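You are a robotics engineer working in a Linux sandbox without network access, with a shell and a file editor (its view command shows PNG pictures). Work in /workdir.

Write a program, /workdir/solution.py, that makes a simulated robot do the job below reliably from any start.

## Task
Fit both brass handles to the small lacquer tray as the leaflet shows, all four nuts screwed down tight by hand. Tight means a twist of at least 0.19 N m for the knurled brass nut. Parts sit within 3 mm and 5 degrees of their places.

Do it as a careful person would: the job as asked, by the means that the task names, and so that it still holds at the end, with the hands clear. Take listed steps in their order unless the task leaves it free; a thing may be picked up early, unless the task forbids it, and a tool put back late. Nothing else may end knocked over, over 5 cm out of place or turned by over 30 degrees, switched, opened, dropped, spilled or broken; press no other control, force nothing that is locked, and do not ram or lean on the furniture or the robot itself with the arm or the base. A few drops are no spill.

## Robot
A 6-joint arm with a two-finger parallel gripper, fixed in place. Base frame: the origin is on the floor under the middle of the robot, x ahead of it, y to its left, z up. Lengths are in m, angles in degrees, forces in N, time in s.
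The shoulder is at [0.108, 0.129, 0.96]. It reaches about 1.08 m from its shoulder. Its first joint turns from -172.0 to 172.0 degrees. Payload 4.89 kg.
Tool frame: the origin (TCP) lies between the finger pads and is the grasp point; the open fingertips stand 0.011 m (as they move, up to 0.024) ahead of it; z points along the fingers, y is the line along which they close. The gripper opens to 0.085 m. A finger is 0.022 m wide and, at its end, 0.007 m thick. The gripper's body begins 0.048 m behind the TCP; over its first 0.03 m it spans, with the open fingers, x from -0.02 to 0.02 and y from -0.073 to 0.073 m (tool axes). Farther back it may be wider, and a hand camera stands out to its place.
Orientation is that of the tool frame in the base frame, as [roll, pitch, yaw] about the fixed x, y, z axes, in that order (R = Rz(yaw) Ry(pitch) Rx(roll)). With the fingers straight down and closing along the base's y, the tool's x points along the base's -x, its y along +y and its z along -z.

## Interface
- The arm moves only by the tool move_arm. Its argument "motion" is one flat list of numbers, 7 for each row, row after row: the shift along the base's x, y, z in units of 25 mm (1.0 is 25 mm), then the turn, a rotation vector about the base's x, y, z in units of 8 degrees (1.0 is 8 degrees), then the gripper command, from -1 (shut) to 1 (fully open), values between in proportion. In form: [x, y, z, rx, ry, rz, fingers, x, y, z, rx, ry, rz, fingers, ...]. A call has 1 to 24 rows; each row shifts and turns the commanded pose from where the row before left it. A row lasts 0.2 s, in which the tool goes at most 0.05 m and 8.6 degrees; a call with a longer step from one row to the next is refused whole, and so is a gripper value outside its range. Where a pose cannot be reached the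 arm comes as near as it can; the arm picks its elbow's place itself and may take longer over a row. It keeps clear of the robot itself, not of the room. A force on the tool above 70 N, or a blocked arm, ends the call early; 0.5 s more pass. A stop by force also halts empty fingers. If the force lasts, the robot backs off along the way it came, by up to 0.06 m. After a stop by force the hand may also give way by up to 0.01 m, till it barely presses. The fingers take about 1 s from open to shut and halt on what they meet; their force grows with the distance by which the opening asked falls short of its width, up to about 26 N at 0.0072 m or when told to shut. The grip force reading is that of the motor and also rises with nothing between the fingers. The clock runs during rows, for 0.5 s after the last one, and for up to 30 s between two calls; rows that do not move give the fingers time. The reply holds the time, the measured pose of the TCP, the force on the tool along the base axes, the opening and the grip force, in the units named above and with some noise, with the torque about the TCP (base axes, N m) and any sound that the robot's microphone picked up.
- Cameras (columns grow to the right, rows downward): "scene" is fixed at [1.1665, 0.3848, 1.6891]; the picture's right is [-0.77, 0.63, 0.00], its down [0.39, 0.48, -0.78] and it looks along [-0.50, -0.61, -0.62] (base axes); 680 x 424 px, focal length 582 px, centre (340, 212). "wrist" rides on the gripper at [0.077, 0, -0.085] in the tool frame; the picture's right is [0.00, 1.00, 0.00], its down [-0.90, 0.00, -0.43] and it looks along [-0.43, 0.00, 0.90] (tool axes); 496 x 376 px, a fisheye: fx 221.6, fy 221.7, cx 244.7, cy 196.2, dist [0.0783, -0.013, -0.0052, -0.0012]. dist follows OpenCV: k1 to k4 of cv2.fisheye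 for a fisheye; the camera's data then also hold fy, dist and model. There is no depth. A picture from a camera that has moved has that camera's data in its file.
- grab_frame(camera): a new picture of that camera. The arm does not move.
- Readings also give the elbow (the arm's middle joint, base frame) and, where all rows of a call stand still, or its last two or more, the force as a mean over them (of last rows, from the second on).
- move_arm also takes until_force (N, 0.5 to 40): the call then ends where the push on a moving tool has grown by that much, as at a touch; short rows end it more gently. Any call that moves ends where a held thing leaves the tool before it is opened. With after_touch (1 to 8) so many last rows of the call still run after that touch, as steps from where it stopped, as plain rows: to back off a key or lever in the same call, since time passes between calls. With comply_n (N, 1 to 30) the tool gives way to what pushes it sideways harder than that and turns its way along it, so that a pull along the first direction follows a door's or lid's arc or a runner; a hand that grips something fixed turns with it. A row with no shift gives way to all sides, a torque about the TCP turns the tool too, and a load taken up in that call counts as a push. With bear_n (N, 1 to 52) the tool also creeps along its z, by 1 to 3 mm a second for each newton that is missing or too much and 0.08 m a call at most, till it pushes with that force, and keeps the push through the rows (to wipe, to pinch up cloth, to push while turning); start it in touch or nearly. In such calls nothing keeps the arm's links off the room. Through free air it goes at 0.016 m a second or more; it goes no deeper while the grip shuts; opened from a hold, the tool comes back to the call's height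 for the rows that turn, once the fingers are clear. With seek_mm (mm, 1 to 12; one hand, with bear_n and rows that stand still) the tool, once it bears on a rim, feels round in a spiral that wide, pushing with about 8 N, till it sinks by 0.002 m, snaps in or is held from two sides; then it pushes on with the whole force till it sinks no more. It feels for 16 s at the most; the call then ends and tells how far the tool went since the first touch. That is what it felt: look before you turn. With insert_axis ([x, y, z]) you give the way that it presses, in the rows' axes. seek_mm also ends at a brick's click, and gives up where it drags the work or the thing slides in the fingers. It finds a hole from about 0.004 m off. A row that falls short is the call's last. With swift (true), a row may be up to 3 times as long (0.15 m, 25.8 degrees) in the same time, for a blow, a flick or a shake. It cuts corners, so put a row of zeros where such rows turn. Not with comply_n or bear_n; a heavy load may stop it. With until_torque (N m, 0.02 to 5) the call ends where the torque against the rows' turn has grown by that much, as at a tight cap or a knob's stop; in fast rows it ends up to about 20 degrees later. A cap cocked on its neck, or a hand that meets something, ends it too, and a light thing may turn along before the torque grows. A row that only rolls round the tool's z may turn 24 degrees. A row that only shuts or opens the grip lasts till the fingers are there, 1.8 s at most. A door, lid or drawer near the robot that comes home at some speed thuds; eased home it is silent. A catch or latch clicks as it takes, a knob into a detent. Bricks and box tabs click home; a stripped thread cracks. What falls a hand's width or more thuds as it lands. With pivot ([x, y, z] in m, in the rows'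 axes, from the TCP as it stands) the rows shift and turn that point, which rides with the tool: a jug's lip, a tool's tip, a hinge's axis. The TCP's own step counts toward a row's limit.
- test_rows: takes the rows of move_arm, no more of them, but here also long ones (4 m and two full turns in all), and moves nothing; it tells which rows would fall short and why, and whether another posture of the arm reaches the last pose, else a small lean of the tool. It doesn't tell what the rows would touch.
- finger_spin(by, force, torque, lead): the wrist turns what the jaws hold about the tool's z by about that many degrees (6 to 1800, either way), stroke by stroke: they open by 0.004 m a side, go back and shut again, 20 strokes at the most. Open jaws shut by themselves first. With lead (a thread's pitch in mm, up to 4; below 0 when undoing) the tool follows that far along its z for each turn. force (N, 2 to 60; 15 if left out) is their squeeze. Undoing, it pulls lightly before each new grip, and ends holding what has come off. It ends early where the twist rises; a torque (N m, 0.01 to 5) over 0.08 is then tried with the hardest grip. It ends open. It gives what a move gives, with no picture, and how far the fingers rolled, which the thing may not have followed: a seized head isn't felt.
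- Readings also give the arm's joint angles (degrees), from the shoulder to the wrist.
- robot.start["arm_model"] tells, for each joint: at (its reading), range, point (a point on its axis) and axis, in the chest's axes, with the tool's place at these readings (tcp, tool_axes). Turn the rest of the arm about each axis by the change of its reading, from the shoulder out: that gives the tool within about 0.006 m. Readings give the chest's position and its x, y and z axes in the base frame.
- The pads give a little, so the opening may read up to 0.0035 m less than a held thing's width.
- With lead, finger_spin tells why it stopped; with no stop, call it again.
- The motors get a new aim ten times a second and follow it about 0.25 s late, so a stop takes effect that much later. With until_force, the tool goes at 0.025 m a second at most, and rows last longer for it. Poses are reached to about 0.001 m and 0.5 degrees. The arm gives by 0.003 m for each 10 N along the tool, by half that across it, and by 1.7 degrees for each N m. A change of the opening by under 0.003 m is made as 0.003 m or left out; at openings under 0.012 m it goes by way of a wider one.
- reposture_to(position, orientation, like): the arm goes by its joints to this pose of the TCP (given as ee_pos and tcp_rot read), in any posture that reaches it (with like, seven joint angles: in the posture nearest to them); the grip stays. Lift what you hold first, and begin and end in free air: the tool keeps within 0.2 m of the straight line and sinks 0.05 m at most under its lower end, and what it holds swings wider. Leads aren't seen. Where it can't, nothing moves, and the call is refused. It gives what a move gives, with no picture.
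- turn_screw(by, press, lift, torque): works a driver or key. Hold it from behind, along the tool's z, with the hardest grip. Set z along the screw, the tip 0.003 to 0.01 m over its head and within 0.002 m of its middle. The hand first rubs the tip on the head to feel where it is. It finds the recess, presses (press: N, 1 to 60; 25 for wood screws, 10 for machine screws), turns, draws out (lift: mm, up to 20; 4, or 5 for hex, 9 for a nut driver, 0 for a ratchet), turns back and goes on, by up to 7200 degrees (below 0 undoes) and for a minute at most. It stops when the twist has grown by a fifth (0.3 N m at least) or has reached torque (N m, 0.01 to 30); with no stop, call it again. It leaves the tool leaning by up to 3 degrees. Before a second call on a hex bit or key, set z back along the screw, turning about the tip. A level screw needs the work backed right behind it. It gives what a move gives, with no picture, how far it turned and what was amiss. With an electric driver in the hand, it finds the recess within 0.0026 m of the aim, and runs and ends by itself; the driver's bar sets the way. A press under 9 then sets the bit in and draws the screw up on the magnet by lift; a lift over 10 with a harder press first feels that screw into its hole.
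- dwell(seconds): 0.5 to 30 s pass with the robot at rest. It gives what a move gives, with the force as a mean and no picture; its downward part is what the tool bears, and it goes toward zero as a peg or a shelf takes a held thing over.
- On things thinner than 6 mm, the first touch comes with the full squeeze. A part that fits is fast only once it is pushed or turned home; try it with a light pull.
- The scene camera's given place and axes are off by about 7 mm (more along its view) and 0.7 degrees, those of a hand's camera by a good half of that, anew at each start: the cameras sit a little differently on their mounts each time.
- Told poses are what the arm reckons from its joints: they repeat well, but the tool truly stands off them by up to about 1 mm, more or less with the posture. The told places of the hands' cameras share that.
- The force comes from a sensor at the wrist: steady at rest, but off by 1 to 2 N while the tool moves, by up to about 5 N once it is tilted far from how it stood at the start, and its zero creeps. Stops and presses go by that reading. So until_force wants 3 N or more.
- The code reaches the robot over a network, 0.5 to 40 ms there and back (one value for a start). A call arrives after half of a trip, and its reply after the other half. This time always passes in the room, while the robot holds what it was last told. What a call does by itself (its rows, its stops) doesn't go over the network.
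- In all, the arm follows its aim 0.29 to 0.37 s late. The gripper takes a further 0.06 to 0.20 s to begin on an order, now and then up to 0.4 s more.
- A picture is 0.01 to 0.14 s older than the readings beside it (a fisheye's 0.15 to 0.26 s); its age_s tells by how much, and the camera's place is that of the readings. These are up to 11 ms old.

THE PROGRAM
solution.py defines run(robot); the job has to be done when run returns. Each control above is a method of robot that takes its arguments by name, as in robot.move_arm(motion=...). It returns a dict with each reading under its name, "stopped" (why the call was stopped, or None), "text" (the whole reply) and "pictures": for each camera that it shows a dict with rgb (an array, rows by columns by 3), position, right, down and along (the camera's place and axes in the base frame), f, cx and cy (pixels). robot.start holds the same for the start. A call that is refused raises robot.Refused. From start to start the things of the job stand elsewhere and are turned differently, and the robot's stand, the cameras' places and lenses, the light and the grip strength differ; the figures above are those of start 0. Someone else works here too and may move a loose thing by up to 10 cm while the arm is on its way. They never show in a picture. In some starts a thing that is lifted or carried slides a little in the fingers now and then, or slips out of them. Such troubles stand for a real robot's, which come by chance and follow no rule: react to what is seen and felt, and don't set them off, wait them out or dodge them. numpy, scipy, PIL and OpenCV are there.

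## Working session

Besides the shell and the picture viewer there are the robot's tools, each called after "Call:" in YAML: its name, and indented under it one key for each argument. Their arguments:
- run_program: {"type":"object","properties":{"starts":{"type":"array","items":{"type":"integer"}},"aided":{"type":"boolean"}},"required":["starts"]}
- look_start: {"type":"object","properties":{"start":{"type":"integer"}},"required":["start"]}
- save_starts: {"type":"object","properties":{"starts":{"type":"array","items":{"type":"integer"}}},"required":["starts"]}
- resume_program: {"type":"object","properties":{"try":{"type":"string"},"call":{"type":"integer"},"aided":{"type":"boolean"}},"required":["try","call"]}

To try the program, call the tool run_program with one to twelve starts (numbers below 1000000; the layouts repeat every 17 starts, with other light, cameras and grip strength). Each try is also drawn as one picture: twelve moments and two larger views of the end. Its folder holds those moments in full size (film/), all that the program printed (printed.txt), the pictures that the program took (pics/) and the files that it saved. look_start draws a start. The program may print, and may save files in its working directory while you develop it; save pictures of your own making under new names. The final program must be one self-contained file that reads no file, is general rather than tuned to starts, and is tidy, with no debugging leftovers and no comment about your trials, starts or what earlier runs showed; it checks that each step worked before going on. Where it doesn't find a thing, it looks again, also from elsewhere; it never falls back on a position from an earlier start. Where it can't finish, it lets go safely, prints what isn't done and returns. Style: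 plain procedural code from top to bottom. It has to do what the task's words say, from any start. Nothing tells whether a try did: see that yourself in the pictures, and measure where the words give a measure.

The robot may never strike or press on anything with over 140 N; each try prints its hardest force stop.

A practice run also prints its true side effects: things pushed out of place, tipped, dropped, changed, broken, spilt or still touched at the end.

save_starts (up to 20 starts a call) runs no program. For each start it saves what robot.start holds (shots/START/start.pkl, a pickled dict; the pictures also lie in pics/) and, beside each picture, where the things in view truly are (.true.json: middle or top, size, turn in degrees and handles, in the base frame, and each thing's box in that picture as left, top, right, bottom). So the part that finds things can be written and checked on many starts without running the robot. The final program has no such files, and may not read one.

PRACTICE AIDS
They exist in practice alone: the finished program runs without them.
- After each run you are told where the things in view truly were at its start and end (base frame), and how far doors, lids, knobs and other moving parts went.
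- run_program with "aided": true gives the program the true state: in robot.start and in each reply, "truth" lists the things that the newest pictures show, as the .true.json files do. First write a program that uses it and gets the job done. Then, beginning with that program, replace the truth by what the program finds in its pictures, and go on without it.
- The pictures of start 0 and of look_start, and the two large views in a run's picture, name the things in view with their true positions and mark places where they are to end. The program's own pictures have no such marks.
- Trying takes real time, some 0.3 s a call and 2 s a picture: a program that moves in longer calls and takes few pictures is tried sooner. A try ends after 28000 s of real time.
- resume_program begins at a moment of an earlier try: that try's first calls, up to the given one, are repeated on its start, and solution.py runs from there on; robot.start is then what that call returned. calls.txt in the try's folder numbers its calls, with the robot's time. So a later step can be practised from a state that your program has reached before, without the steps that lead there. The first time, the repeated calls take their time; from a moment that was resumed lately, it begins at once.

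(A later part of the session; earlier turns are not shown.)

```bash
cd /workdir && md5sum solution.py final_b.py && python3 -m py_compile solution.py && echo compiled && wc -l solution.py && grep -nE "truth|open\(|pickle|imwrite|np\.load|np\.save" solution.py | head; ls -d */ | head -60
```

```text
d3c219cba9b018f6f6a8892b5c8abb9a  solution.py
d3c219cba9b018f6f6a8892b5c8abb9a  final_b.py
compiled
1186 solution.py
__pycache__/
pics/
runs/
shots/
start0/
```

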